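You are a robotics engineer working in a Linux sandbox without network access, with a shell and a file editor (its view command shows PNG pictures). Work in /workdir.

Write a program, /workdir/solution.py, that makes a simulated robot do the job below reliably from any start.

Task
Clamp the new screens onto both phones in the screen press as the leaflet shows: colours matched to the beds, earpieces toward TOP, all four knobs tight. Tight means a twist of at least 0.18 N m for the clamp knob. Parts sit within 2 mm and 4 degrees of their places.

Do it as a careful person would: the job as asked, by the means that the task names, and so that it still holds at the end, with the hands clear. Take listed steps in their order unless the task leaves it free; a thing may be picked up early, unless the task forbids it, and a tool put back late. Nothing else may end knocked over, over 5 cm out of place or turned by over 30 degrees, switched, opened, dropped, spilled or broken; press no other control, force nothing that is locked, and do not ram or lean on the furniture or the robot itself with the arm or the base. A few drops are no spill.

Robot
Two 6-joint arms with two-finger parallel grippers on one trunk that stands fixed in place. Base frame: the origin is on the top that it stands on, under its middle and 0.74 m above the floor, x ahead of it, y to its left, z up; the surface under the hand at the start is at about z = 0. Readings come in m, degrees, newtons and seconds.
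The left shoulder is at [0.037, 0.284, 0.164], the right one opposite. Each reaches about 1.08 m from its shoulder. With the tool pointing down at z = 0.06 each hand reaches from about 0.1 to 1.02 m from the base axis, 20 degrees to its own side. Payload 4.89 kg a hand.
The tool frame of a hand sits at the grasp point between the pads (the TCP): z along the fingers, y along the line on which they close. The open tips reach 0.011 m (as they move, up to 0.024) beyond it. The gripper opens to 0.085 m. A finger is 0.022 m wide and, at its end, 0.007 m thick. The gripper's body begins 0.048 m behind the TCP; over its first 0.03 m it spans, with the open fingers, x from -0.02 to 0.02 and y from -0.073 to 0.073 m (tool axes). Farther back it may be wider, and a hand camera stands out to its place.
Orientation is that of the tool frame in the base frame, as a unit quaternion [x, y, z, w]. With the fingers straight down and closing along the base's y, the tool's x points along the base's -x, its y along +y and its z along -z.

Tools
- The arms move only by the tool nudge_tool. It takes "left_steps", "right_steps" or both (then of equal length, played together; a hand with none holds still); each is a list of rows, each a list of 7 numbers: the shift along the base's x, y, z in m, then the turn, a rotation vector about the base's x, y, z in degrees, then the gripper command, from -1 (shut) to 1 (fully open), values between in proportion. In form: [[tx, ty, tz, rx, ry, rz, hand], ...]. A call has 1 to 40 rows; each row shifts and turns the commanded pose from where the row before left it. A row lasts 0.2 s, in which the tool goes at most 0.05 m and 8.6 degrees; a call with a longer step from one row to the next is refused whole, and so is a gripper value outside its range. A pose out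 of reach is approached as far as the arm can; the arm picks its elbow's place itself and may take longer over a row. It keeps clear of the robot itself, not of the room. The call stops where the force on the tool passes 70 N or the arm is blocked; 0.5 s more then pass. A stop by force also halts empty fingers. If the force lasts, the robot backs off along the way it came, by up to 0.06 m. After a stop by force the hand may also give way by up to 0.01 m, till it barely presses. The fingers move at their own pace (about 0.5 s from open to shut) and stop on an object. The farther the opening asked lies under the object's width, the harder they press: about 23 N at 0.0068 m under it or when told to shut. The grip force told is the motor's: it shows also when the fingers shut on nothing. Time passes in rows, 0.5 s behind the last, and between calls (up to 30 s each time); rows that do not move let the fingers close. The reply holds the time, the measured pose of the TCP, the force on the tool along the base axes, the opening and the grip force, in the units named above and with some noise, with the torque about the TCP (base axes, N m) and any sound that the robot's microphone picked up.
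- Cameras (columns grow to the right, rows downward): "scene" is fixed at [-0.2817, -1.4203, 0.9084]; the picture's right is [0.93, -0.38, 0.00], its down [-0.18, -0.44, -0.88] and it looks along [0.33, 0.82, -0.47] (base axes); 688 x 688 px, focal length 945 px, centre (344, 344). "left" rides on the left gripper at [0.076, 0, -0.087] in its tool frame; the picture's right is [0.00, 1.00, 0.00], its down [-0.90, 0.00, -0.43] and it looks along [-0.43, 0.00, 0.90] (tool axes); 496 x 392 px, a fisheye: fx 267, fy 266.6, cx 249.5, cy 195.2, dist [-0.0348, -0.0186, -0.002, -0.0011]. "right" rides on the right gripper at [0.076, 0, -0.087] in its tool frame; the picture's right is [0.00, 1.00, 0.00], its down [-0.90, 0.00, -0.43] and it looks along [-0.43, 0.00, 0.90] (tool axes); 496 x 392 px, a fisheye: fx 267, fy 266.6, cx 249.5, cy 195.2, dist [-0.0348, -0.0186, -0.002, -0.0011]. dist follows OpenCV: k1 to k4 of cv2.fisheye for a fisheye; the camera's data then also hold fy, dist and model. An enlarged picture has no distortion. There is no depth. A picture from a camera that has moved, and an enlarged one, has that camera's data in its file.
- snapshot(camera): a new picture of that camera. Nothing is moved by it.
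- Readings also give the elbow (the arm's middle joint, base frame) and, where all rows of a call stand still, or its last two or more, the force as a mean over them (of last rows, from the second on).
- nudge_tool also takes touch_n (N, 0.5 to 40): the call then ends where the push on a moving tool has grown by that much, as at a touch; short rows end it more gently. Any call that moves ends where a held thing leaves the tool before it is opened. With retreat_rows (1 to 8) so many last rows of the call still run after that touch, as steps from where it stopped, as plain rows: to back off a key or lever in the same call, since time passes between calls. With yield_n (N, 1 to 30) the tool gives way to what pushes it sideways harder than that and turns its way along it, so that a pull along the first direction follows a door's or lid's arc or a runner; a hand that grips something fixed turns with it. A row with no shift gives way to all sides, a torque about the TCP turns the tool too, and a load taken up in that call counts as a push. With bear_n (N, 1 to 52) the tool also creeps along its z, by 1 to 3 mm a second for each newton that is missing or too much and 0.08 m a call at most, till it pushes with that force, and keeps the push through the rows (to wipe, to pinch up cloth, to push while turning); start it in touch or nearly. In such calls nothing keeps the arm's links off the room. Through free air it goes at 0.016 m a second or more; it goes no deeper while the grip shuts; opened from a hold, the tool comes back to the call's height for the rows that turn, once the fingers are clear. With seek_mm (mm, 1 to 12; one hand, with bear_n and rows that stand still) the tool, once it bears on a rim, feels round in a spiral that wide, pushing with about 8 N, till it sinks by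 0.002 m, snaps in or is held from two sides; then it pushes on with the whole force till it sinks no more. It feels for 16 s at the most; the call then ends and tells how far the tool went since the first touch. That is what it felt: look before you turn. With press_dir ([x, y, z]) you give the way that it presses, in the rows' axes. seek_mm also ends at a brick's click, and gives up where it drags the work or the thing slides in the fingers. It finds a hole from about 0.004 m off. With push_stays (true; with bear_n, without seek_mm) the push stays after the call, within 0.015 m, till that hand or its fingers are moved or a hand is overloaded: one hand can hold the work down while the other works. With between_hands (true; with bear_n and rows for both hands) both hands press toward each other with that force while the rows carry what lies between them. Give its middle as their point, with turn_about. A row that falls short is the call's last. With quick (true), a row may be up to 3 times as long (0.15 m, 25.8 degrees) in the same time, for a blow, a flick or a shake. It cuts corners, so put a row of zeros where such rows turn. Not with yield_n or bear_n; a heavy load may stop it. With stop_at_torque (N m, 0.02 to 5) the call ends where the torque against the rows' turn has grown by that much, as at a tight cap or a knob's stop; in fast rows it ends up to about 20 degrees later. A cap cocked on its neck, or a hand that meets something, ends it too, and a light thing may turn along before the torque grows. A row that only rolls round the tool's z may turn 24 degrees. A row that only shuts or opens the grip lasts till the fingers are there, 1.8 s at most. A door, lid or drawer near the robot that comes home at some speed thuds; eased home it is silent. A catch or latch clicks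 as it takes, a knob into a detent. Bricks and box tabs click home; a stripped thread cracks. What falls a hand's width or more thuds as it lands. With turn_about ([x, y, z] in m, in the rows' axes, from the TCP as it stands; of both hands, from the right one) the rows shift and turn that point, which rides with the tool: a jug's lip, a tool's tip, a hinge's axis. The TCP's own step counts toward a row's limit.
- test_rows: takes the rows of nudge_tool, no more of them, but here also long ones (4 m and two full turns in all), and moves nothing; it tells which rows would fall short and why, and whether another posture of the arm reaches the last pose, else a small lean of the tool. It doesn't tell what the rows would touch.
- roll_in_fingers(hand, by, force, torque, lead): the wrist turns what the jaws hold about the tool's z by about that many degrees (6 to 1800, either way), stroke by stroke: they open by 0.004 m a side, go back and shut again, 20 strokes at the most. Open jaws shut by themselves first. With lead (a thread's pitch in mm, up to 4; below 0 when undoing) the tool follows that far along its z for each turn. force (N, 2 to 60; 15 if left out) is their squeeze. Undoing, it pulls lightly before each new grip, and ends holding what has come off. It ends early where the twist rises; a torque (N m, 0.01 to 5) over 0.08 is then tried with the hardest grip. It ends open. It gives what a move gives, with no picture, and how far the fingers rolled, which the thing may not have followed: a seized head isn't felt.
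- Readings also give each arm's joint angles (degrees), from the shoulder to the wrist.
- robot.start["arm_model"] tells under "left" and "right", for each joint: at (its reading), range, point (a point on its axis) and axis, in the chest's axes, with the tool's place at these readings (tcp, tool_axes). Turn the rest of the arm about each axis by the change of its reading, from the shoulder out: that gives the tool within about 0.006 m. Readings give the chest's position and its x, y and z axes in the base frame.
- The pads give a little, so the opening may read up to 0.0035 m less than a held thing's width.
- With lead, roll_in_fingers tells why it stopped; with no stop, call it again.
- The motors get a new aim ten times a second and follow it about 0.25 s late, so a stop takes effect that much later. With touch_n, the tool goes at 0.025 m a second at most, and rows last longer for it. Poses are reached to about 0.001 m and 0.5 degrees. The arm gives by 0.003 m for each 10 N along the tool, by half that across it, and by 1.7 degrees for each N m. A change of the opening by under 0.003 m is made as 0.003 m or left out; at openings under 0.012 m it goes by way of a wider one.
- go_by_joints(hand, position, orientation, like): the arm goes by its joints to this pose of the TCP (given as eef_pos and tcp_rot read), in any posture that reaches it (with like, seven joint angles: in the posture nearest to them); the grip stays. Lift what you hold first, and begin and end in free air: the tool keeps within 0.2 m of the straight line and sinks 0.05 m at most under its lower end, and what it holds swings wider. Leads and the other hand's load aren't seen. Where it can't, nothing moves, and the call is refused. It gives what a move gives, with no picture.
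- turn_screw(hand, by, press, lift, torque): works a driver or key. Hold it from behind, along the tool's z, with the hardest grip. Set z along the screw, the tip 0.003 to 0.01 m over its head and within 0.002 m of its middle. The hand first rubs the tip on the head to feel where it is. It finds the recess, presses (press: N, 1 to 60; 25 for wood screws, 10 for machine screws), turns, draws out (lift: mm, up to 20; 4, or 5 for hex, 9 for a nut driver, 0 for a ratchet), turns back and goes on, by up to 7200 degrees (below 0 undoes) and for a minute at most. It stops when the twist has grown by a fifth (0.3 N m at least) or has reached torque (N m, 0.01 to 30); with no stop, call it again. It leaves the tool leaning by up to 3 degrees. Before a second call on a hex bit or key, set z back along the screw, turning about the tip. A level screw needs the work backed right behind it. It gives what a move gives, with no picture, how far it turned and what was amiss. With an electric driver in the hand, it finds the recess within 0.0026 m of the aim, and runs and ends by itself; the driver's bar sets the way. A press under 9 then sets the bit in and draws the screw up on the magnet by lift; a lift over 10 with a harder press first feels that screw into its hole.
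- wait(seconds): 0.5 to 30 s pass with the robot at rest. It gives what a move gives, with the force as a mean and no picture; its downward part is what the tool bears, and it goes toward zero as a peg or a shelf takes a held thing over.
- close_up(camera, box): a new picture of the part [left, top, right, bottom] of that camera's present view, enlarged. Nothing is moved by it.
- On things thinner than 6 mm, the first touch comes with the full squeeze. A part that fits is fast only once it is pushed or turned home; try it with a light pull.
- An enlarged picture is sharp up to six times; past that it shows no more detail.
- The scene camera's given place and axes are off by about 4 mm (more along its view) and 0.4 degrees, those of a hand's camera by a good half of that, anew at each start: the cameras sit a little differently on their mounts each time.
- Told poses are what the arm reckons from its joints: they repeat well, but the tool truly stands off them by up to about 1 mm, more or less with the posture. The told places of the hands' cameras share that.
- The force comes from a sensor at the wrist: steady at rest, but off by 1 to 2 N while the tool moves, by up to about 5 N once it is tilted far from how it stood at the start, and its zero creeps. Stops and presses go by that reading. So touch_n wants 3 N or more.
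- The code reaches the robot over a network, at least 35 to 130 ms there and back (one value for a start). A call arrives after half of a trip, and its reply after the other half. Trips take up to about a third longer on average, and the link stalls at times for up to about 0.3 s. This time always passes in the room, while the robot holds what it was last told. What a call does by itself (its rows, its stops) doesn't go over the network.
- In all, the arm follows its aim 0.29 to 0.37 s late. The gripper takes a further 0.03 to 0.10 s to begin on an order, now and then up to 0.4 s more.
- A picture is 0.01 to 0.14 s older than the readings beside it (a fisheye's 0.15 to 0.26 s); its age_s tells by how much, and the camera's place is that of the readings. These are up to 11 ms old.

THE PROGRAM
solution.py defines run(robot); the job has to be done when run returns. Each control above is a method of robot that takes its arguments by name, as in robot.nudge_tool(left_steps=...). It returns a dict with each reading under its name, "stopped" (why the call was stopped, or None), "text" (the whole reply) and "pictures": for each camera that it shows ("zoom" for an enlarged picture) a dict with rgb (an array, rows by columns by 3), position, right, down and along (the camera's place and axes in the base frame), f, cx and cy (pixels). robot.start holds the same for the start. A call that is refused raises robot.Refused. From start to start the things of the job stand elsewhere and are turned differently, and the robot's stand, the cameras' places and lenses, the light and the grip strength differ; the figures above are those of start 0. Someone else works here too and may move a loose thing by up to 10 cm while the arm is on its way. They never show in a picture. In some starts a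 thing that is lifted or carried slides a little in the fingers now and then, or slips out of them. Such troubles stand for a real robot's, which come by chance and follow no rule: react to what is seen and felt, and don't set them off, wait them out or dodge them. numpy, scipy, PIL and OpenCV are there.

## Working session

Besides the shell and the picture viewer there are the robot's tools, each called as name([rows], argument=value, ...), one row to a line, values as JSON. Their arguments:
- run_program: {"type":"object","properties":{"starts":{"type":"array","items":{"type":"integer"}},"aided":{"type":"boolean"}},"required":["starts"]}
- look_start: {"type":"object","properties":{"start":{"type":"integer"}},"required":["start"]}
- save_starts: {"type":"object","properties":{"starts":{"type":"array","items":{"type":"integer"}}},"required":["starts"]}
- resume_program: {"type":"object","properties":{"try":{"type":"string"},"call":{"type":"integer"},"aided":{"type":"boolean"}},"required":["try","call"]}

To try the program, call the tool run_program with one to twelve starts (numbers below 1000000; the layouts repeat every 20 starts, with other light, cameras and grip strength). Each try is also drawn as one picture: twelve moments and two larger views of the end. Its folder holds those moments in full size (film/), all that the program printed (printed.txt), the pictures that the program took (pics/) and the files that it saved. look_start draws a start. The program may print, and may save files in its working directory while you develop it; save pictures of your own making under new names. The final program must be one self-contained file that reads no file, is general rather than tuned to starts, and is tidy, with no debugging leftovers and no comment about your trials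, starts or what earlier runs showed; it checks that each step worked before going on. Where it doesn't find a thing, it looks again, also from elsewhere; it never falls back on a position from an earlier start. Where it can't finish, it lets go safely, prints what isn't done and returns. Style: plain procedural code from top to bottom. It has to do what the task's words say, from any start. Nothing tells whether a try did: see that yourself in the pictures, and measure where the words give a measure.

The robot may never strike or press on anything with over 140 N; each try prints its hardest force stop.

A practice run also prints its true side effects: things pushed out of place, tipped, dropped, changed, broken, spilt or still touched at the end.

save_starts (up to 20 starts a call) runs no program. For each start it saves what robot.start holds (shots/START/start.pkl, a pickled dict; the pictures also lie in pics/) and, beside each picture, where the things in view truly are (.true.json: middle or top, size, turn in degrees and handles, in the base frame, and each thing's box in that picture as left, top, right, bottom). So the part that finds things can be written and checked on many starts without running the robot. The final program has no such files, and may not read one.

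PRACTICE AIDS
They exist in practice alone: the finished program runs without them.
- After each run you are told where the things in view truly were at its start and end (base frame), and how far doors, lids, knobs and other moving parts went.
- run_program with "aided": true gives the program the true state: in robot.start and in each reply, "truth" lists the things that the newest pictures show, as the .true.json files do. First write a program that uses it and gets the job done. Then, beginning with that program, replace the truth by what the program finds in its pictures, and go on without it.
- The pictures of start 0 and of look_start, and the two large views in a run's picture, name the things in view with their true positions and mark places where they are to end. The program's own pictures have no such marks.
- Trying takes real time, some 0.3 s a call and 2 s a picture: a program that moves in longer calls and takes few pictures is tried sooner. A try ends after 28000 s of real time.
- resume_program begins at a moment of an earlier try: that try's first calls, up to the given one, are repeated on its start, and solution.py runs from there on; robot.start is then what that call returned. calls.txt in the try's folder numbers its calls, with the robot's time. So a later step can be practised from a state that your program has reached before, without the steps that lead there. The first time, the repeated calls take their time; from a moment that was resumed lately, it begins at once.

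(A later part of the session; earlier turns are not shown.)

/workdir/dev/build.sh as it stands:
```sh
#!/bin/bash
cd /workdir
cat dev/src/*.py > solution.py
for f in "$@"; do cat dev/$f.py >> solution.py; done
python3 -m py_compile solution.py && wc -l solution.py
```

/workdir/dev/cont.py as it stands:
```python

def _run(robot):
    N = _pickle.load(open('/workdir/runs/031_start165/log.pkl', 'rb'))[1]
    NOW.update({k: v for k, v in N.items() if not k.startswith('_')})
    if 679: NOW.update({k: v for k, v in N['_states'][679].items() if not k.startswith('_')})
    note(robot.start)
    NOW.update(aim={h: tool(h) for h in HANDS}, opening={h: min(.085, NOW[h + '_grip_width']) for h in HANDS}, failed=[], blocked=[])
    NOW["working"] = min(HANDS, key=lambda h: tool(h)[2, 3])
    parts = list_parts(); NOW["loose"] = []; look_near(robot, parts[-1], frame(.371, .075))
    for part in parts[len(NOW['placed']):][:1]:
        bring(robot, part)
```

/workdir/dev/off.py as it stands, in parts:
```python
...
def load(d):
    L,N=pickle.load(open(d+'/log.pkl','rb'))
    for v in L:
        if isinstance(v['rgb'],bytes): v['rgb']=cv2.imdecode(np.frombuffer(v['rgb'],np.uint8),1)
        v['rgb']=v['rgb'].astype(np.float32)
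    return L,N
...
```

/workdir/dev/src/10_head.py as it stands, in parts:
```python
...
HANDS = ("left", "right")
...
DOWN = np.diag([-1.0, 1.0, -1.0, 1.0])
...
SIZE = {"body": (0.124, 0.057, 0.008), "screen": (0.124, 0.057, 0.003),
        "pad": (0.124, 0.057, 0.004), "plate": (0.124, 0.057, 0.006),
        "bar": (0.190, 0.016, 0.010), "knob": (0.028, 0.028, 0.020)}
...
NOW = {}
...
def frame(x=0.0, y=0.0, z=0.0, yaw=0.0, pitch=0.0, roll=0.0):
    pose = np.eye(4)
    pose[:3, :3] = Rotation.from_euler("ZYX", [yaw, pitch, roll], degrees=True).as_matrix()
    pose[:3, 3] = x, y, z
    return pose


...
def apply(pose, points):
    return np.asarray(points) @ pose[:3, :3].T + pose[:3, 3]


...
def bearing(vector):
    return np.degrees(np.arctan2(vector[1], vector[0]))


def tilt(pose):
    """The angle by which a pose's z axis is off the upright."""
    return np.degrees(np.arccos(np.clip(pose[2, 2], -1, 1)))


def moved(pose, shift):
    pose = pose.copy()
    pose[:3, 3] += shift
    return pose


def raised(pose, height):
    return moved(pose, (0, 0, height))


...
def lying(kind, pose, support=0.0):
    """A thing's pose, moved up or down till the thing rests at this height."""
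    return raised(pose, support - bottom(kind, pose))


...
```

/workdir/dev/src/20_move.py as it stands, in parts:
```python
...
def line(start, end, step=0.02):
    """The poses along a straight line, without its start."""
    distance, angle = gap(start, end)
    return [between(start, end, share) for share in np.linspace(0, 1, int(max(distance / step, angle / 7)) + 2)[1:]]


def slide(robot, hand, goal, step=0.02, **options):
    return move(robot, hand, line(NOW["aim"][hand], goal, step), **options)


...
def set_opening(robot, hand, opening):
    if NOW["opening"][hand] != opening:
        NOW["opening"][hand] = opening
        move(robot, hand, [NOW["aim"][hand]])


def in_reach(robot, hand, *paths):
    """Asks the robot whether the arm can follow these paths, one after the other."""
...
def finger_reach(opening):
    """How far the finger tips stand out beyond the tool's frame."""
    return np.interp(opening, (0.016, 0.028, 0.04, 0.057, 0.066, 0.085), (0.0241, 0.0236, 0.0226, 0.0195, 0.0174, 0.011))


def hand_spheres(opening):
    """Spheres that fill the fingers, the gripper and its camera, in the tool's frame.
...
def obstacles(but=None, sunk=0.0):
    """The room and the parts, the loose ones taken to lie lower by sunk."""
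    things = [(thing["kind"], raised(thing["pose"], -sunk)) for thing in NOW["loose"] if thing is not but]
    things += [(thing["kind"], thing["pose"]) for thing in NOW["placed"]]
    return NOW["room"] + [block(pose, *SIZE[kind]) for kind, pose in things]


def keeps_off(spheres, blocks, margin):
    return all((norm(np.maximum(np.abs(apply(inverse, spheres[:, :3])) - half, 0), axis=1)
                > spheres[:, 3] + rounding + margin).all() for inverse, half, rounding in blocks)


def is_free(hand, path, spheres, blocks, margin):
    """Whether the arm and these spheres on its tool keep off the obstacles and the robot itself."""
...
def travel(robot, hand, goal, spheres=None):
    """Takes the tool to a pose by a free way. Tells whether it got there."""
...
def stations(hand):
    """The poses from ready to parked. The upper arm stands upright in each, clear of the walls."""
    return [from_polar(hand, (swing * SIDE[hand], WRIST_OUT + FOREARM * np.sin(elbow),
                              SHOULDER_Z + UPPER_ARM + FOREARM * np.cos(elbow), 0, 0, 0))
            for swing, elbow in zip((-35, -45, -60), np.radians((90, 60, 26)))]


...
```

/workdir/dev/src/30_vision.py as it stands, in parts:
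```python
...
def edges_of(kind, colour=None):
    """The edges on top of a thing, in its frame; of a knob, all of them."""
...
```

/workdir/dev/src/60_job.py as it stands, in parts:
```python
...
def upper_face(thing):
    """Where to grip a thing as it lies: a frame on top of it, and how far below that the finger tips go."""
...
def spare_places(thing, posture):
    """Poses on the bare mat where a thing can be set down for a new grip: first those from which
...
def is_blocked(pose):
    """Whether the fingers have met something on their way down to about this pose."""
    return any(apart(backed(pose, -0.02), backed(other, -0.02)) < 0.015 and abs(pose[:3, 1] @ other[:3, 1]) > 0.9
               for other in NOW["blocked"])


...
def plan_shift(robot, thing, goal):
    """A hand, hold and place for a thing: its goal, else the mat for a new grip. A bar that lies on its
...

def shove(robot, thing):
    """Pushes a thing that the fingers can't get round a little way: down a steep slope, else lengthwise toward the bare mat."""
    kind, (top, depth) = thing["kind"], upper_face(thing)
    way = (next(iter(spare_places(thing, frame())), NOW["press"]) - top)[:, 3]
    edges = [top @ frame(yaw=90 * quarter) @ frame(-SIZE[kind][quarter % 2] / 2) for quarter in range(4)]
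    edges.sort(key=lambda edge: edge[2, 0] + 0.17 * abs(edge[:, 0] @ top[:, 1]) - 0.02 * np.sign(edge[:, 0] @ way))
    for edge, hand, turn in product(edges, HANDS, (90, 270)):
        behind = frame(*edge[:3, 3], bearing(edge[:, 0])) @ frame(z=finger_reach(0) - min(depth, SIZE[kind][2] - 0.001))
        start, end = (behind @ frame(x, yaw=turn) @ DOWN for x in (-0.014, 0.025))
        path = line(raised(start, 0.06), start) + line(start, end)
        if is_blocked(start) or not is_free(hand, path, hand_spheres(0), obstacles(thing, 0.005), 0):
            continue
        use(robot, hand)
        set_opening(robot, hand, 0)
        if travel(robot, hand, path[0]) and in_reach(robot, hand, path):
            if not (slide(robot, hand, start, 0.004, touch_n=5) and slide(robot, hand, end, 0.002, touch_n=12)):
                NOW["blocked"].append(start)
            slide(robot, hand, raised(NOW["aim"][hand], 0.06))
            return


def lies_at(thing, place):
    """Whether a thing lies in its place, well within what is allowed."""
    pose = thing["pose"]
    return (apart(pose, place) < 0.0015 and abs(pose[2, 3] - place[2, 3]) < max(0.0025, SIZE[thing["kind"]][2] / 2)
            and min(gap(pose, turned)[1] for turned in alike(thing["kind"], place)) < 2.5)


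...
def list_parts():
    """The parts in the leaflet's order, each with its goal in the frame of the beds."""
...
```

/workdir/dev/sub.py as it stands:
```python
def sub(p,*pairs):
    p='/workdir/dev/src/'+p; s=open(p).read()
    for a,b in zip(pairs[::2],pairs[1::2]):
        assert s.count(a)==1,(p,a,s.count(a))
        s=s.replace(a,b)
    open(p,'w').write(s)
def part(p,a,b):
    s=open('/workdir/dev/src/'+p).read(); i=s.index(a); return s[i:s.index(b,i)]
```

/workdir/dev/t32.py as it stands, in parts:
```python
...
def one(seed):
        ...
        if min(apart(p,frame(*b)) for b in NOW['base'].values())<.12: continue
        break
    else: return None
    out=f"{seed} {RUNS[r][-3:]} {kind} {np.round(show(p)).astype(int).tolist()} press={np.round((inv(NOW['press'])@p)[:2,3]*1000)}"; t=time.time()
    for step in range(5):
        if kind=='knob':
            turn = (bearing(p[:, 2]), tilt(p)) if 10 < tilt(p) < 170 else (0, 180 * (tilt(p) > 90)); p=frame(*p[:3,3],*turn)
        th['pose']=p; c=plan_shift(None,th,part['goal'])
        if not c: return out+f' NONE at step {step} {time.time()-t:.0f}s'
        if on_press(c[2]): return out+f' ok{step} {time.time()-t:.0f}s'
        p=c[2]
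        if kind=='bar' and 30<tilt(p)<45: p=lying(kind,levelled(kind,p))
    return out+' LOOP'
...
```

resume_program(try="031_start165", call=754, aided=true)

```text
start 165: the program crashed; ended at 2607 s after 326 calls; force stops 0; side effects: none; picture: runs/034_start165/film.png
truly, at the start (base frame, m): white phone body middle [0.235, 0.238, 0.015], turned -78.0 degrees; white phone screen middle [0.217, 0.325, 0.012], turned -78.0 degrees; rubber pad middle [0.388, 0.269, 0.013], turned -78.0 degrees; pressure plate middle [0.37, 0.356, 0.014], turned -78.0 degrees; clamp bar middle [0.389, 0.448, 0.005], turned -85.0 degrees; black phone body middle [0.237, -0.074, 0.015], turned -88.0 degrees; black phone screen middle [0.24, -0.162, 0.012], turned -88.0 degrees; rubber pad middle [0.393, -0.069, 0.013], turned -88.0 degrees; pressure plate middle [0.396, -0.157, 0.014], turned -88.0 degrees; clamp bar middle [0.467, -0.401, 0.005], turned 159.0 degrees; clamp knob middle [0.233, 0.474, 0.01], turned -107.0 degrees; clamp knob middle [0.464, 0.592, 0.01], turned 91.0 degrees; clamp knob middle [0.296, -0.276, 0.01], turned 41.0 degrees; clamp knob middle [0.355, -0.402, 0.01], turned 144.0 degrees; press leaflet middle [0.592, 0.096, 0.133], turned -89.0 degrees; ribbed screen rest middle [0.303, 0.297, 0.006], turned -78.0 degrees
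truly, at the end (base frame, m): white phone body middle [0.318, 0.131, 0.02], turned -90.0 degrees; white phone screen middle [0.317, 0.131, 0.025], turned -90.0 degrees; rubber pad middle [0.318, 0.131, 0.029], turned -90.0 degrees; pressure plate middle [0.318, 0.131, 0.034], turned -90.0 degrees; clamp bar middle [0.318, 0.131, 0.042], turned -90.0 degrees; black phone body middle [0.317, 0.039, 0.02], turned -90.0 degrees; black phone screen middle [0.318, 0.039, 0.025], turned -90.0 degrees; rubber pad middle [0.318, 0.039, 0.029], turned -90.0 degrees; pressure plate middle [0.318, 0.039, 0.034], turned -90.0 degrees; clamp bar middle [0.317, 0.039, 0.042], turned 90.0 degrees; clamp knob middle [0.234, 0.131, 0.058], turned -109.0 degrees; clamp knob middle [0.392, 0.077, 0.024], turned -30.0 degrees; clamp knob middle [0.402, 0.131, 0.058], turned 41.0 degrees; clamp knob middle [0.234, 0.039, 0.058], turned 148.0 degrees; press leaflet middle [0.593, 0.097, 0.133], turned -89.0 degrees; ribbed screen rest middle [0.317, -0.116, 0.006], turned -88.0 degrees
Traceback (most recent call last):
  File "solution.py", line 1446, in run
    _run(_Robot(robot))
    ~~~~^^^^^^^^^^^^^^^
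  File "solution.py", line 1461, in _run
    bring(robot, part)
    ~~~~~^^^^^^^^^^^^^
  File "solution.py", line 1442, in bring
    _br(robot, part)
    ~~~^^^^^^^^^^^^^
  File "solution.py", line 1396, in g
    r = f(*a, **k); after(r, *a, **k); return r
  File "solution.py", line 1296, in bring
    raise RuntimeError(f"a {part['kind']} could not be brought to its place")
RuntimeError: a knob could not be brought to its place
```

```bash
cd /workdir; grep -v "test:\|touch_n" runs/034_start165/dbg.txt | cut -c1-220 | head -30
```

```text
1614.3 #13 NEAR v3 4 knob [371.0 75.0 0.0 0.0 0.0 0.0] -> [399.1 76.4 30.9 -0.5 42.7 -0.0] 50 ((-126, 0.29), (235, 0.9))
1614.3 #13 CHOOSE knob None [399.1 76.4 30.9 -0.5 42.7 -0.0] None cpu 14
1614.3 #13  SHOVE [372.6 67.4 241.2 103.7 -10.0 -0.1]
1653.2 #26 NEAR v7 4 knob [399.1 76.4 30.9 -0.5 42.7 -0.0] -> [399.3 76.5 30.5 0.7 42.5 0.0] 75 ((-95, 0.34), (238, 0.89))
1653.2 #26 CHOOSE knob None [399.3 76.5 30.5 0.7 42.5 0.0] None cpu 33
1653.2 #26  SHOVE [401.1 69.1 240.9 105.8 -9.9 -0.1]
1696.8 #39 NEAR v11 4 knob [399.3 76.5 30.5 0.7 42.5 0.0] -> [399.3 76.4 30.6 0.3 42.9 0.0] 75 ((-113, 0.31), (231, 0.88))
1696.8 #39 CHOOSE knob None [399.3 76.4 30.6 0.3 42.9 0.0] None cpu 53
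1696.8 #39  SHOVE [400.7 69.2 240.7 105.8 -9.9 0.0]
1740.3 #52 NEAR v15 4 knob [399.3 76.4 30.6 0.3 42.9 0.0] -> [399.2 76.4 30.6 -0.3 42.9 -0.0] 50 ((-111, 0.32), (238, 0.89))
1740.3 #52 CHOOSE knob None [399.2 76.4 30.6 -0.3 42.9 -0.0] None cpu 67
1740.3 #52  SHOVE [401.3 69.1 240.8 106.1 -10.1 0.1]
1779.4 #65 NEAR v19 4 knob [399.2 76.4 30.6 -0.3 42.9 -0.0] -> [399.3 76.4 30.5 -0.4 42.7 0.0] 100 ((-117, 0.31), (248, 0.91))
1779.4 #65 CHOOSE knob None [399.3 76.4 30.5 -0.4 42.7 0.0] None cpu 92
1779.4 #65  SHOVE [401.0 69.3 240.5 105.9 -9.9 0.0]
1828.0 #78 NEAR v23 4 knob [399.3 76.4 30.5 -0.4 42.7 0.0] -> [399.2 76.3 30.4 -0.9 42.9 0.0] 100 ((-113, 0.31), (232, 0.88))
1828.0 #78 CHOOSE knob None [399.2 76.3 30.4 -0.9 42.9 0.0] None cpu 116
1828.0 #78  SHOVE [401.1 69.9 240.9 106.1 -9.9 -0.0]
1876.9 #91 NEAR v27 4 knob [399.2 76.3 30.4 -0.9 42.9 0.0] -> [399.1 76.4 30.5 -0.6 43.1 -0.0] 75 ((-84, 0.37), (233, 0.88))
1876.9 #91 CHOOSE knob None [399.1 76.4 30.5 -0.6 43.1 -0.0] None cpu 136
1876.9 #91  SHOVE [400.7 69.8 240.8 106.1 -10.0 0.1]
1920.7 #104 NEAR v31 4 knob [399.1 76.4 30.5 -0.6 43.1 -0.0] -> [399.2 76.3 30.5 -1.8 43.1 0.0] 25 ((-68, 0.37), (162, 0.75))
1920.7 #104 CHOOSE knob None [399.2 76.3 30.5 -1.8 43.1 0.0] None cpu 146
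1920.7 #104  SHOVE [400.9 70.1 240.9 106.1 -9.9 0.2]
1955.3 #117 NEAR v35 4 knob [399.2 76.3 30.5 -1.8 43.1 0.0] -> [399.2 76.4 30.8 0.2 42.9 -0.0] 50 ((-139, 0.22), (177, 0.77))
1955.3 #117 CHOOSE knob None [399.2 76.4 30.8 0.2 42.9 -0.0] None cpu 161
1955.3 #117  SHOVE [401.2 70.3 241.4 106.2 -10.0 0.4]
1994.3 #130 NEAR v39 4 knob [399.2 76.4 30.8 0.2 42.9 -0.0] -> [399.2 76.3 30.3 -1.6 42.9 0.0] 50 ((-91, 0.35), (225, 0.87))
1994.3 #130 CHOOSE knob None [399.2 76.3 30.3 -1.6 42.9 0.0] None cpu 176
1994.3 #130  SHOVE [401.2 70.3 240.9 106.4 -10.2 0.0]
```

```bash
cd /workdir; cat > /tmp/e.py <<'E'
import sys; sys.path.insert(0,'dev')
from sub import *
old=part('60_job.py','def shove','def lies_at')
sub('60_job.py',old,'''def pushes(thing):
    """The ways to push a thing with shut fingers, as the tool's first and last pose: best
    down a steep slope, else lengthwise and toward the bare mat."""
    kind, (top, depth) = thing["kind"], upper_face(thing)
    length, width, thickness = SIZE[kind]
    way = bearing((next(iter(spare_places(thing, frame())), NOW["press"]) - top)[:, 3])
    edges = [top @ frame(yaw=turn) @ frame(-(width if turn % 180 else length) / 2)
             for turn in range(0, 360, 30 if kind == "knob" else 90)]
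    edges.sort(key=lambda edge: edge[2, 0] + 0.17 * (kind != "knob") * abs(edge[:, 0] @ top[:, 1])
               - 0.02 * np.cos(np.radians(bearing(edge[:, 0]) - way)))
    for edge, y, turn in product(edges, (0, 0.009, -0.009), (90, 270, 0, 180)):
        behind = frame(*edge[:3, 3], bearing(edge[:, 0])) @ frame(0, y, finger_reach(0) - min(depth, thickness - 0.001))
        if keeps_off(np.array([[*moved(top, 0.03 * behind[:3, 0])[:3, 3], thickness / 2]]), obstacles(but=thing), 0):
            yield [behind @ frame(x, yaw=turn) @ DOWN for x in (-0.014, 0.025)]


def shove(robot, thing):
    """Pushes a thing that the fingers can't get round a little way along."""
    for (start, end), hand in product(pushes(thing), HANDS):
        path = line(raised(start, 0.06), start, 0.01) + line(start, end, 0.005)
        if is_blocked(start) or not is_free(hand, path, hand_spheres(0), obstacles(thing, 0.005), 0):
            continue
        use(robot, hand)
        set_opening(robot, hand, 0)
        if travel(robot, hand, path[0]) and in_reach(robot, hand, path):
            if not (slide(robot, hand, start, 0.004, touch_n=5) and slide(robot, hand, end, 0.002, touch_n=12)):
                NOW["blocked"].append(start)
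            slide(robot, hand, raised(NOW["aim"][hand], 0.06))
            return


''')
E
python3 /tmp/e.py; cat > dev/t34.py <<'E'
from off import *
import off, warnings, copy; warnings.simplefilter('ignore')
from multiprocessing import Pool
def use(robot,hand): NOW['working']=hand; NOW['aim'][hand]=stations(hand)[0]
off.use=use; off.in_reach=lambda *a: True; off.set_opening=lambda *a: None; off.travel=lambda *a: True
S=[]; off.slide=lambda r,h,p,*a,**k: S.append(p) or True
N=pickle.load(open('runs/031_start165/log.pkl','rb'))[1]
def one(seed):
    rng=np.random.default_rng(seed); NOW.update(N); NOW.update(copy.deepcopy(N['_states'][679])); NOW['blocked']=[]; NOW['failed']=[]; use(None,'left')
    part=list_parts()[-1]; th=NOW['loose'][0]
    while True:
        post=frame(yaw=rng.random()*360,pitch=rng.choice([46,90,180]))
        if tilt(post)>170: post=frame(pitch=180)
        p=lying('knob',NOW['press']@frame(*rng.uniform(-.1,.1,2))@post,.012)
        if seed==0: p=frame(.3992,.0764,.0307,0,43)
        pts=apply(p,edges_of('knob')[:,0])
        if seed==0 or keeps_off(np.c_[pts+(0,0,.0005),np.zeros(len(pts))],obstacles(th),0): break
    th['pose']=p; out=f"{seed} {np.round((inv(NOW['press'])@p@frame(z=-.0065))[:2,3]*1000)} {bearing(p[:,2]):.0f} {tilt(p):.0f}"; t=time.time()
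    if plan_shift(None,th,part['goal']): return out+' hold'
    S.clear(); shove(None,th)
    return out+(f" push {np.round((S[1]-S[0])[:2,3]*1000)}" if S else ' STUCK')+f' {time.time()-t:.0f}s'
with Pool(2) as p:
    print('; '.join(p.imap(one,range(40))))
E
time python3 dev/t34.py
```

```text
0 [76. -8.] 0 43 push [39.  0.] 6s; 1 [-71.  90.] -0 180 hold; 2 [98. 34.] 152 46 hold; 3 [ -41. -100.] -0 180 hold; 4 [ 95. -84.] -0 180 hold; 5 [-13.  90.] 84 46 hold; 6 [-75. -90.] -0 180 hold; 7 [ 75. -99.] -0 180 hold; 8 [-43. -97.] -0 180 hold; 9 [84. 77.] -102 46 push [38. -8.] 6s; 10 [89. 69.] -57 46 STUCK 6s; 11 [ 20. -94.] -0 180 hold; 12 [  68. -103.] 41 46 hold; 13 [89. 23.] -0 180 hold; 14 [-21. -90.] -2 90 push [-39.   1.] 5s; 15 [-31. -91.] -0 180 hold; 16 [-91.  79.] -136 90 push [-38.  -9.] 5s; 17 [-83. 100.] -0 180 hold; 18 [82. 84.] -95 90 hold; 19 [-40. -91.] 151 90 push [-39.  -1.] 5s; 20 [-75.  -0.] 101 46 hold; 21 [101. -11.] -133 90 hold; 22 [102.  69.] 165 46 push [-10.  38.] 5s; 23 [-87.  -9.] -0 180 hold; 24 [15.  1.] -0 180 hold; 25 [-66.  98.] 1 46 push [-34. -20.] 5s; 26 [-65.   1.] -0 180 push [-39.   0.] 7s; 27 [ 54. -96.] -25 46 push [ 35. -16.] 5s; 28 [-65.   4.] -0 180 push [-39.   0.] 7s; 29 [-100.  -26.] 46 90 push [-37. -11.] 6s; 30 [-82.  19.] -0 180 STUCK 8s; 31 [-90. -86.] -116 46 hold; 32 [97. 99.] -113 90 hold; 33 [ 61. -96.] -0 180 hold; 34 [88. 86.] -36 90 push [39. -4.] 6s; 35 [87. 89.] -0 180 hold; 36 [ 24. -97.] 102 46 hold; 37 [-83.  68.] 23 46 STUCK 6s; 38 [-96.  69.] -24 46 hold; 39 [13. 95.] -0 180 hold
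real	1m20.032s
user	2m37.297s
sys	0m0.150s
```

```bash
cd /workdir; sed -i 's/^    for part in parts\[len/    NOW["_"]=0\n    for part in parts[len/' dev/cont.py; sed -i 's/^        bring(robot, part)/        try: bring(robot, part)\n        except RuntimeError as e: print(e)/' dev/cont.py dev/cont.tpl; dev/build.sh dbg cont
```

```text
1473 solution.py
```

resume_program(try="031_start165", call=754, aided=true)

```text
start 165: the program ran to its end; ended at 2731 s after 337 calls; force stops 0; side effects: none; picture: runs/035_start165/film.png
truly, at the start (base frame, m): white phone body middle [0.235, 0.238, 0.015], turned -78.0 degrees; white phone screen middle [0.217, 0.325, 0.012], turned -78.0 degrees; rubber pad middle [0.388, 0.269, 0.013], turned -78.0 degrees; pressure plate middle [0.37, 0.356, 0.014], turned -78.0 degrees; clamp bar middle [0.389, 0.448, 0.005], turned -85.0 degrees; black phone body middle [0.237, -0.074, 0.015], turned -88.0 degrees; black phone screen middle [0.24, -0.162, 0.012], turned -88.0 degrees; rubber pad middle [0.393, -0.069, 0.013], turned -88.0 degrees; pressure plate middle [0.396, -0.157, 0.014], turned -88.0 degrees; clamp bar middle [0.467, -0.401, 0.005], turned 159.0 degrees; clamp knob middle [0.233, 0.474, 0.01], turned -107.0 degrees; clamp knob middle [0.464, 0.592, 0.01], turned 91.0 degrees; clamp knob middle [0.296, -0.276, 0.01], turned 41.0 degrees; clamp knob middle [0.355, -0.402, 0.01], turned 144.0 degrees; press leaflet middle [0.592, 0.096, 0.133], turned -89.0 degrees; ribbed screen rest middle [0.303, 0.297, 0.006], turned -78.0 degrees
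truly, at the end (base frame, m): white phone body middle [0.318, 0.131, 0.02], turned -90.0 degrees; white phone screen middle [0.318, 0.131, 0.025], turned -90.0 degrees; rubber pad middle [0.318, 0.131, 0.029], turned -90.0 degrees; pressure plate middle [0.318, 0.131, 0.034], turned -90.0 degrees; clamp bar middle [0.318, 0.131, 0.042], turned -90.0 degrees; black phone body middle [0.317, 0.039, 0.02], turned -90.0 degrees; black phone screen middle [0.318, 0.039, 0.025], turned -90.0 degrees; rubber pad middle [0.318, 0.039, 0.029], turned -90.0 degrees; pressure plate middle [0.318, 0.039, 0.034], turned -90.0 degrees; clamp bar middle [0.317, 0.039, 0.042], turned 90.0 degrees; clamp knob middle [0.234, 0.131, 0.058], turned -109.0 degrees; clamp knob middle [0.392, 0.077, 0.024], turned -30.0 degrees; clamp knob middle [0.402, 0.131, 0.058], turned 41.0 degrees; clamp knob middle [0.234, 0.039, 0.058], turned 148.0 degrees; press leaflet middle [0.593, 0.097, 0.133], turned -89.0 degrees; ribbed screen rest middle [0.317, -0.116, 0.006], turned -88.0 degrees
a knob could not be brought to its place
```

```bash
cd /workdir; grep -v "test:\|touch_n': [45]" runs/035_start165/dbg.txt | cut -c1-180 | head -24
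```

```text
1614.3 #13 NEAR v3 4 knob [371.0 75.0 0.0 0.0 0.0 0.0] -> [399.2 76.4 30.6 0.2 42.7 0.0] 50 ((-116, 0.3), (231, 0.89))
1614.3 #13 CHOOSE knob None [399.2 76.4 30.6 0.2 42.7 0.0] None cpu 15
1643.2 #19  SHOVE [365.8 85.7 111.4 0.2 -0.2 0.2]
1665.3 #32 NEAR v7 4 knob [399.2 76.4 30.6 0.2 42.7 0.0] -> [399.2 76.5 29.8 -0.5 43.2 0.0] 75 ((-91, 0.35), (226, 0.87))
1665.3 #32 CHOOSE knob None [399.2 76.5 29.8 -0.5 43.2 0.0] None cpu 36
1665.3 #32  SHOVE [401.1 69.3 241.9 106.1 -9.8 -0.1]
1710.1 #45 NEAR v11 4 knob [399.2 76.5 29.8 -0.5 43.2 0.0] -> [399.2 76.3 30.7 0.6 42.9 0.0] 75 ((-87, 0.36), (239, 0.89))
1710.1 #45 CHOOSE knob None [399.2 76.3 30.7 0.6 42.9 0.0] None cpu 58
1710.1 #45  SHOVE [401.3 69.4 242.0 105.8 -10.1 -0.0]
1757.1 #58 NEAR v15 4 knob [399.2 76.3 30.7 0.6 42.9 0.0] -> [399.2 76.6 30.6 0.0 43.1 0.0] 100 ((-93, 0.35), (232, 0.88))
1757.1 #58 CHOOSE knob None [399.2 76.6 30.6 0.0 43.1 0.0] None cpu 84
1757.1 #58  SHOVE [401.3 69.9 241.9 106.1 -9.8 0.0]
1806.7 #71 NEAR v19 4 knob [399.2 76.6 30.6 0.0 43.1 0.0] -> [399.2 76.4 30.3 -0.8 43.5 0.0] 75 ((-93, 0.35), (241, 0.9))
1806.7 #71 CHOOSE knob None [399.2 76.4 30.3 -0.8 43.5 0.0] None cpu 105
1806.7 #71  SHOVE [401.3 69.8 242.3 106.2 -9.9 -0.0]
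1852.4 #84 NEAR v23 4 knob [399.2 76.4 30.3 -0.8 43.5 0.0] -> [399.2 76.4 30.6 0.6 43.1 0.0] 50 ((-143, 0.21), (157, 0.74))
1852.4 #84 CHOOSE knob None [399.2 76.4 30.6 0.6 43.1 0.0] None cpu 121
1852.4 #84  SHOVE [401.4 70.2 241.9 106.1 -9.8 -0.1]
1892.5 #97 NEAR v27 4 knob [399.2 76.4 30.6 0.6 43.1 0.0] -> [399.1 76.4 30.6 -0.8 43.0 -0.0] 75 ((-97, 0.34), (239, 0.89))
1892.5 #97 CHOOSE knob None [399.1 76.4 30.6 -0.8 43.0 -0.0] None cpu 142
1892.5 #97  SHOVE [401.1 70.5 242.8 106.2 -10.0 -0.1]
1937.2 #110 NEAR v31 4 knob [399.1 76.4 30.6 -0.8 43.0 -0.0] -> [399.3 76.5 30.6 0.7 43.3 0.0] 75 ((-117, 0.31), (236, 0.89))
1937.2 #110 CHOOSE knob None [399.3 76.5 30.6 0.7 43.3 0.0] None cpu 163
1937.2 #110  SHOVE [401.5 70.7 242.0 106.1 -9.7 -0.1]
```

```bash
cd /workdir; ls dev dev/src; wc -l dev/src/*.py; cat dev/build.sh; cat dev/src/10_head.py dev/src/20_move.py
```

```text
dev:
build.sh
bundle.py
cont.py
cont.sh
cont.tpl
core.py
dbg.py
drawlay.py
drop.py
exp1.py
exp2.py
exp3.py
exp4.py
geo.py
layouts.pkl
lib0.py
m1.py
m2.py
mont.py
o2.py
off.py
ortho.py
rooms.pkl
rooms.py
s.sh
s1.py
s2.py
src
src_v1
sub.py
t1.py
t10.py
t11.py
t12.py
t13.py
t14.py
t15.py
t16.py
t17.py
t18.py
t19.py
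t2.py
t20.py
t21.py
t22.py
t23.py
t24.py
t3.py
t30.py
t31.py
t32.py
t33.py
t34.py
t4.py
t5.py
t6.py
t7.py
t8.py
t9.py
tri.py
v.sh

dev/src:
10_head.py
20_move.py
30_vision.py
40_find.py
50_survey.py
60_job.py
  158 dev/src/10_head.py
  268 dev/src/20_move.py
  208 dev/src/30_vision.py
  201 dev/src/40_find.py
  125 dev/src/50_survey.py
  432 dev/src/60_job.py
 1392 total
#!/bin/bash
cd /workdir
cat dev/src/*.py > solution.py
for f in "$@"; do cat dev/$f.py >> solution.py; done
python3 -m py_compile solution.py && wc -l solution.py
"""Clamp the new screens onto both phones in the screen press.

The hand cameras find the press, the parts and what is in the way. The parts are then stacked in
the leaflet's order: bodies, screens, pads, plates, bars, knobs. Each is measured where it lies,
in the fingers and in its place. Last, the knobs are tightened in turn.

Poses are 4 x 4 matrices in the base frame. A thing is a dict of kind, colour and pose. Its frame
lies in the middle of its top face, with x toward the earpiece. The beds' frame has x toward TOP.
"""
from functools import lru_cache
from itertools import product

import cv2
import numpy as np
from numpy.linalg import inv, norm
from scipy.fft import fft2, ifft2, next_fast_len
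from scipy.ndimage import gaussian_filter1d, maximum_filter
from scipy.optimize import least_squares
from scipy.spatial.distance import cdist
from scipy.spatial.transform import Rotation

# The robot.
HANDS = ("left", "right")
SIDE = {"left": 1, "right": -1}
OTHER = {"left": "right", "right": "left"}
SHOULDER_Z, UPPER_ARM, FOREARM = 0.164, 0.425, 0.392
WRIST_ASIDE, WRIST_OUT, WRIST_BACK = 0.134, 0.1, 0.242
FULL_OPEN, PALM_EDGE = 0.085, (0.008, 0, -0.048)
DOWN = np.diag([-1.0, 1.0, -1.0, 1.0])

# The parts in the leaflet's order (length, width, thickness), and the press.
SIZE = {"body": (0.124, 0.057, 0.008), "screen": (0.124, 0.057, 0.003),
        "pad": (0.124, 0.057, 0.004), "plate": (0.124, 0.057, 0.006),
        "bar": (0.190, 0.016, 0.010), "knob": (0.028, 0.028, 0.020)}
SLABS = ("body", "screen", "pad", "plate")
DRUM_RADIUS, DRUM_HEIGHT, BOSS_RADIUS = 0.0137, 0.013, 0.007
BAR_FLANK = np.array([[1, 0, 0, 0], [0, 0, 1, 0.008], [0, -1, 0, -0.005], [0, 0, 0, 1]])
PRESS_SIZE = (0.202, 0.194, 0.012)
BED_Y, BED_Z = 0.046, 0.016
PINS, PIN_TOP = ((0.0654, 0.015), (0.044, 0.032)), 0.0355
STUD_X, STUD_TOP = 0.084, 0.062
LEAFLET_WIDTH, LEAFLET_LENGTH, LEAFLET_SLOPE = 0.42, 0.30, 62
THREAD, PITCH = 0.0055, 1.0

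# The heights at which a thing may come to lie: from the mat over the rests up to the stacks.
SUPPORTS = (0, 0.005, 0.011, 0.017, 0.024, 0.03, 0.037, 0.047)

# Handling: how far below a thing's top the finger tips grip it, how much wider than it they open,
# from how far back the hand looks at it, how far the hand lifts it and how far the tool may lean.
GRIP_DEPTH = {"body": 0.0095, "screen": 0.0045, "pad": 0.0055, "plate": 0.0075, "bar": 0.008, "knob": 0.015}
PLAY, LOOK_BACK, LIFT, MOST_LEAN = 0.012, 0.07, 0.035, 51
KNOB_GRIP_Z, TORQUE = 0.056, 0.27

# The latest readings and what has been found out so far.
NOW = {}


# ---------------------------------------------------------------- geometry

def wrap(angle):
    return (angle + 180) % 360 - 180


def frame(x=0.0, y=0.0, z=0.0, yaw=0.0, pitch=0.0, roll=0.0):
    pose = np.eye(4)
    pose[:3, :3] = Rotation.from_euler("ZYX", [yaw, pitch, roll], degrees=True).as_matrix()
    pose[:3, 3] = x, y, z
    return pose


def small(change):
    """A pose from a shift in mm and a rotation vector in degrees."""
    pose = np.eye(4)
    pose[:3, :3] = Rotation.from_rotvec(change[3:6], degrees=True).as_matrix()
    pose[:3, 3] = np.asarray(change[:3]) / 1000
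    return pose


def apply(pose, points):
    return np.asarray(points) @ pose[:3, :3].T + pose[:3, 3]


def angles(pose):
    return Rotation.from_matrix(pose[:3, :3]).as_euler("ZYX", degrees=True)


def bearing(vector):
    return np.degrees(np.arctan2(vector[1], vector[0]))


def tilt(pose):
    """The angle by which a pose's z axis is off the upright."""
    return np.degrees(np.arccos(np.clip(pose[2, 2], -1, 1)))


def moved(pose, shift):
    pose = pose.copy()
    pose[:3, 3] += shift
    return pose


def raised(pose, height):
    return moved(pose, (0, 0, height))


def backed(pose, distance):
    """A tool's pose, drawn back along its fingers."""
    return moved(pose, -distance * pose[:3, 2])


def between(start, end, share):
    change = inv(start) @ end
    turn = Rotation.from_matrix(change[:3, :3]).as_rotvec(degrees=True)
    return start @ small(share * np.r_[1000 * change[:3, 3], turn])


def apart(a, b):
    """The level distance between two poses."""
    return norm(a[:2, 3] - b[:2, 3])


def gap(a, b):
    """The distance and the angle between two poses."""
    change = inv(a) @ b
    return norm(change[:3, 3]), np.degrees(Rotation.from_matrix(change[:3, :3]).magnitude())


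def close(a, b, distance, angle):
    return all(np.less(gap(a, b), (distance, angle)))


def corners(pose, length, width, depth=0.0):
    """The corners of a box under a pose."""
    return apply(pose, list(product((-length / 2, length / 2), (-width / 2, width / 2), (0, -depth))))


def bottom(kind, pose):
    """The height of a thing's lowest point."""
    points = apply(pose, edges_of(kind)[:, 0]) if kind == "knob" else corners(pose, *SIZE[kind])
    return points[:, 2].min()


def lying(kind, pose, support=0.0):
    """A thing's pose, moved up or down till the thing rests at this height."""
    return raised(pose, support - bottom(kind, pose))


def levelled(kind, pose):
    """A thing's pose without its tilt."""
    return frame(*pose[:3, 3], 0 if kind == "knob" else bearing(pose[:, 0]))


def on_press(pose):
    return all(2 * np.abs((inv(NOW["press"]) @ pose)[:2, 3]) < PRESS_SIZE[:2])


def like(thing, things):
    return [other for other in things if (other["kind"], other["colour"]) == (thing["kind"], thing["colour"])]


# ---------------------------------------------------------------- moving an arm

def note(reply):
    NOW.update({name: reading for name, reading in reply.items() if name.startswith((*HANDS, "stopped"))})
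    return reply


def tool(hand):
    pose = frame(*NOW[hand + "_eef_pos"])
    pose[:3, :3] = Rotation.from_quat(NOW[hand + "_tcp_rot"]).as_matrix()
    return pose


def rows_for(hand, path):
    """One row for each pose of a path that begins at the pose last commanded."""
    poses = np.array([NOW["aim"][hand], *path])
    turns = Rotation.from_matrix(poses[1:, :3, :3] @ poses[:-1, :3, :3].transpose(0, 2, 1)).as_rotvec(degrees=True)
    command = 2 * NOW["opening"][hand] / FULL_OPEN - 1
    return np.c_[np.diff(poses[:, :3, 3], axis=0), turns, np.full(len(path), command)].tolist()


def move(robot, hand, path, **options):
    """Follows a path and comes to rest. Tells whether the tool got to its end."""
    path = [*path, path[-1], path[-1]]
    for first in range(0, len(path), 40):
        part = path[first:first + 40]
        reply = note(robot.nudge_tool(**{hand + "_steps": rows_for(hand, part)}, **options))
        if reply["stopped"] or "bear_n" in options or not close(part[-1], tool(hand), 0.004, 3):
            NOW["aim"][hand] = tool(hand)
            return False
        NOW["aim"][hand] = part[-1]
    return True


def line(start, end, step=0.02):
    """The poses along a straight line, without its start."""
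    distance, angle = gap(start, end)
    return [between(start, end, share) for share in np.linspace(0, 1, int(max(distance / step, angle / 7)) + 2)[1:]]


def slide(robot, hand, goal, step=0.02, **options):
    return move(robot, hand, line(NOW["aim"][hand], goal, step), **options)


def settle(robot, hand, goal):
    """Goes to a pose nearby and takes out what the arm lacks of it. Tells whether the tool is there."""
    arrived = slide(robot, hand, goal, 0.01)
    for _ in range(4):
        if arrived and not (apart(goal, tool(hand)) < 0.0003 and close(goal, tool(hand), 0.0008, 0.3)):
            arrived = slide(robot, hand, NOW["aim"][hand] @ inv(tool(hand)) @ between(tool(hand), goal, 0.7))
    return arrived and close(goal, tool(hand), 0.0015, 1.5)


def set_opening(robot, hand, opening):
    if NOW["opening"][hand] != opening:
        NOW["opening"][hand] = opening
        move(robot, hand, [NOW["aim"][hand]])


def in_reach(robot, hand, *paths):
    """Asks the robot whether the arm can follow these paths, one after the other."""
    stride = sum(map(len, paths)) // (40 - len(paths)) + 1
    rows = rows_for(hand, [pose for path in paths for pose in path[::-stride][::-1]])
    if norm(np.array(rows)[:, 3:6], axis=1).sum() > 700:
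        return False
    return "every row is in reach" in robot.test_rows(**{hand + "_steps": rows})["text"]


# ---------------------------------------------------------------- the room that an arm takes

def to_polar(hand, pose):
    """A tool's pose as the arm has it: swing, the wrist's reach and height, twist, pitch and roll."""
    wrist = backed(pose, WRIST_BACK)[:3, 3]
    x, y = wrist[:2] - NOW["base"][hand]
    out = np.sqrt(max(x * x + y * y - WRIST_ASIDE ** 2, 0))
    swing = np.degrees(np.arctan2(y, x) + SIDE[hand] * np.arctan2(WRIST_ASIDE, out))
    yaw, pitch, roll = angles(pose @ DOWN)
    return np.array([swing, out, wrist[2], wrap(yaw - swing), pitch, roll])


def from_polar(hand, polar):
    swing, out, height, twist, pitch, roll = polar
    wrist = frame(*NOW["base"][hand], 0, swing) @ frame(out, -SIDE[hand] * WRIST_ASIDE, height, twist, pitch, roll)
    return backed(wrist @ DOWN, -WRIST_BACK)


def arc(hand, start, end, step=0.02):
    """The poses along a curve round the arm's base, on which the wrist doesn't wind up."""
    first, last = to_polar(hand, start), to_polar(hand, end)
    swing, out, height, twist, pitch, roll = last - first
    length = norm([np.radians(swing) * (max(first[1], last[1]) + 0.05), out, height]) + 0.004 * np.hypot(pitch, roll)
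    count = int(max(length / step, norm([swing + twist, pitch, roll]) / 7)) + 1
    return [from_polar(hand, polar) for polar in np.linspace(first, last, count + 1)[1:-1]] + [end]


def placed_spheres(pose, spheres):
    return np.c_[apply(pose, spheres[:, :3]), spheres[:, 3:]]


def arm_spheres(hand, pose):
    """Spheres (x, y, z, radius) that fill the arm from its foot on; None where its joints can't do it."""
    swing, out, height = to_polar(hand, pose)[:3]
    plane = frame(*NOW["base"][hand], SHOULDER_Z, swing)
    axes = (inv(plane) @ pose)[:3, :3]
    ahead = np.cross(axes[:, 2], (0, 1, 0))
    ahead /= norm(ahead)
    joint = np.array([out, 0, height - SHOULDER_Z]) - WRIST_OUT * ahead
    span = norm(joint)
    if not (out > 0 and 0.145 < span < UPPER_ARM + FOREARM - 0.003 and ahead @ axes[:, 0] < 0.965):
        return None
    lift = np.arctan2(joint[2], joint[0]) + np.arccos((span ** 2 + UPPER_ARM ** 2 - FOREARM ** 2) / (2 * span * UPPER_ARM))
    elbow, aside = UPPER_ARM * np.array([np.cos(lift), 0, np.sin(lift)]), np.array([0, -SIDE[hand] * WRIST_ASIDE, 0])
    spheres = [(0, 0, -SHOULDER_Z, 0.076)] + [(0, 0, z, 0.06) for z in np.linspace(-0.12, 0, 4)]
    spheres += [(*centre, 0.055) for centre in np.linspace(aside, elbow + aside, 7)]
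    spheres += [(*elbow - 0.1 * aside, 0.06), (*joint - 0.1 * aside, 0.045), (*joint + aside, 0.05)]
    spheres += [(*centre, 0.045) for centre in np.linspace(elbow, joint, 7)[1:-1]]
    return placed_spheres(plane, np.array(spheres))


def finger_reach(opening):
    """How far the finger tips stand out beyond the tool's frame."""
    return np.interp(opening, (0.016, 0.028, 0.04, 0.057, 0.066, 0.085), (0.0241, 0.0236, 0.0226, 0.0195, 0.0174, 0.011))


def hand_spheres(opening):
    """Spheres that fill the fingers, the gripper and its camera, in the tool's frame.
    The last column is the distance that the robot keeps between them and its own arms."""
    tip, y = finger_reach(opening), opening / 2
    finger = [(x, y + 0.0035, tip - back, 0.0035) for x in (-0.0075, 0, 0.0075) for back in (0.0035, 0.011, 0.019, 0.026)]
    finger += [(0, y + 0.011, tip - 0.042, 0.014), (0, y + 0.011, -0.06, 0.02)]
    body = [(0, 0, -back, 0.04) for back in (0.095, 0.13, 0.17, 0.21, 0.255)] + [(0.076, 0, -0.1, 0.022)]
    spheres = np.vstack([finger, np.array(finger) * (1, -1, 1, 1), body])
    return np.c_[spheres, np.full(len(spheres), 0.025)]


def span(kind, grip):
    """How wide a thing is between the fingers when it has this pose in the tool's frame."""
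    return SIZE[kind][2] if kind == "bar" and abs(grip[1, 2]) > 0.7 else SIZE[kind][1]


def load_spheres(kind, grip):
    """Spheres that fill the gripper and a thing that has this pose in it."""
    length, width, thickness = SIZE[kind]
    xs, ys = (np.linspace(0.005 - size / 2, size / 2 - 0.005, int(size / 0.015) + 1) for size in (length, width))
    spheres = np.array([(x, y, 0.005 - thickness, 0.006, 0) for x in xs for y in ys])
    if kind == "knob":
        spheres = np.array([(0, 0, -thickness / 2, width / 2, 0)])
    return np.vstack([hand_spheres(span(kind, grip)), placed_spheres(grip, spheres)])


def block(top, length, width, depth, rounding=0.0):
    """An obstacle: a box under a pose, grown all round by rounding."""
    return inv(top @ frame(z=-depth / 2)), np.array([length, width, depth]) / 2, rounding


def obstacles(but=None, sunk=0.0):
    """The room and the parts, the loose ones taken to lie lower by sunk."""
    things = [(thing["kind"], raised(thing["pose"], -sunk)) for thing in NOW["loose"] if thing is not but]
    things += [(thing["kind"], thing["pose"]) for thing in NOW["placed"]]
    return NOW["room"] + [block(pose, *SIZE[kind]) for kind, pose in things]


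def keeps_off(spheres, blocks, margin):
    return all((norm(np.maximum(np.abs(apply(inverse, spheres[:, :3])) - half, 0), axis=1)
                > spheres[:, 3] + rounding + margin).all() for inverse, half, rounding in blocks)


def is_free(hand, path, spheres, blocks, margin):
    """Whether the arm and these spheres on its tool keep off the obstacles and the robot itself."""
    whole = []
    for pose in path:
        arm, end = arm_spheres(hand, pose), placed_spheres(pose, spheres)
        if arm is None:
            return False
        near = np.vstack([arm[:12], NOW["parked"][OTHER[hand]]])
        if (cdist(end[:, :3], near[:, :3]) < end[:, 3:].sum(1, keepdims=True) + near[:, 3]).any():
            return False
        whole += [arm[8:], end[:, :4]]
    return not whole or keeps_off(np.vstack(whole), blocks, margin)


def routes(hand, start, end, spheres, blocks):
    """The free ways from one pose to another, the low and short ones first."""
    if not is_free(hand, [end], spheres, blocks, 0):
        return
    middle = (to_polar(hand, start) + to_polar(hand, end)) / 2
    level = max(start[2, 3], end[2, 3])
    ways = [(start, middle, end)]
    for height, (out, up) in product((0, 0.04, 0.1, 0.2), ((0, 0), (-0.08, 0), (0.08, 0), (0, 0.15), (-0.16, 0.05))):
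        first, last = (raised(pose, min(level + height - pose[2, 3], 0.06 + height)) for pose in (start, end))
        middle = (to_polar(hand, first) + to_polar(hand, last)) / 2 + (0, out, up, 0, 0, 0)
        ways.append((first, middle, last))
    for first, middle, last in ways:
        via = from_polar(hand, middle)
        path = line(start, first) + arc(hand, first, via) + arc(hand, via, last) + line(last, end)
        away = [pose for pose in path if min(gap(pose, start)[0], gap(pose, end)[0]) > 0.025]
        if is_free(hand, away, spheres, blocks, 0.008):
            yield path


def travel(robot, hand, goal, spheres=None):
    """Takes the tool to a pose by a free way. Tells whether it got there."""
    spheres = hand_spheres(NOW["opening"][hand]) if spheres is None else spheres
    for path in routes(hand, NOW["aim"][hand], goal, spheres, obstacles()):
        if in_reach(robot, hand, path):
            return move(robot, hand, path)
    return False


def stations(hand):
    """The poses from ready to parked. The upper arm stands upright in each, clear of the walls."""
    return [from_polar(hand, (swing * SIDE[hand], WRIST_OUT + FOREARM * np.sin(elbow),
                              SHOULDER_Z + UPPER_ARM + FOREARM * np.cos(elbow), 0, 0, 0))
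            for swing, elbow in zip((-35, -45, -60), np.radians((90, 60, 26)))]


def pass_through(robot, hand, poses):
    path = [pose for start, end in zip([NOW["aim"][hand], *poses], poses) for pose in arc(hand, start, end, 0.04)]
    if not move(robot, hand, path):
        raise RuntimeError(f"the {hand} arm is held up")


def rise(robot, hand):
    """Takes the working arm up to its ready pose, if need be by first drawing back along the fingers."""
    for _ in range(3):
        if travel(robot, hand, stations(hand)[0]):
            return True
        slide(robot, hand, backed(NOW["aim"][hand], 0.03), touch_n=8)
    return False


def use(robot, hand):
    """Only one arm works at a time: parks the other one, high above the table, and readies this one."""
    working = NOW["working"]
    if working == hand:
        return
    if working:
        if not rise(robot, working):
            raise RuntimeError(f"the {working} arm finds no way up")
        pass_through(robot, working, stations(working)[1:])
    NOW["working"] = hand
    pass_through(robot, hand, stations(hand)[1::-1])


# ---------------------------------------------------------------- taking pictures

def camera_pose(picture):
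    pose = frame(*picture["position"])
    pose[:3, :3] = Rotation.from_matrix(np.c_[picture["right"], picture["down"], picture["along"]]).as_matrix()
    return pose


def look(robot, hand, points):
    """An enlarged picture of some points, without the gripper's body and with the pose of its camera."""
    lens, mount = NOW["lens"][hand], NOW["mount"][hand]
    pixels = project(dict(lens, pose=tool(hand) @ mount), points)
    size = np.array(lens["rgb"].shape[1::-1])
    low = np.clip(pixels.min(0) - 6, 0, size - 40)
    high = np.clip(pixels.max(0) + 6, low + 30, size)
    picture = note(robot.close_up(camera=hand, box=[int(side) for side in (*low, *high)]))["pictures"]["zoom"]
    pose = camera_pose(picture)
    pose[:3, 3] = tool(hand)[:3, 3] - pose[:3, :3] @ inv(mount)[:3, 3]
    view = dict(rgb=picture["rgb"], f=picture["f"], cx=picture["cx"], cy=picture["cy"], pose=pose @ NOW["correction"][hand])
    last_row = max(int(project(view, apply(tool(hand), PALM_EDGE))[1]), 100)
    return balanced(dict(view, rgb=view["rgb"][:last_row]), NOW["gains"][hand])
```

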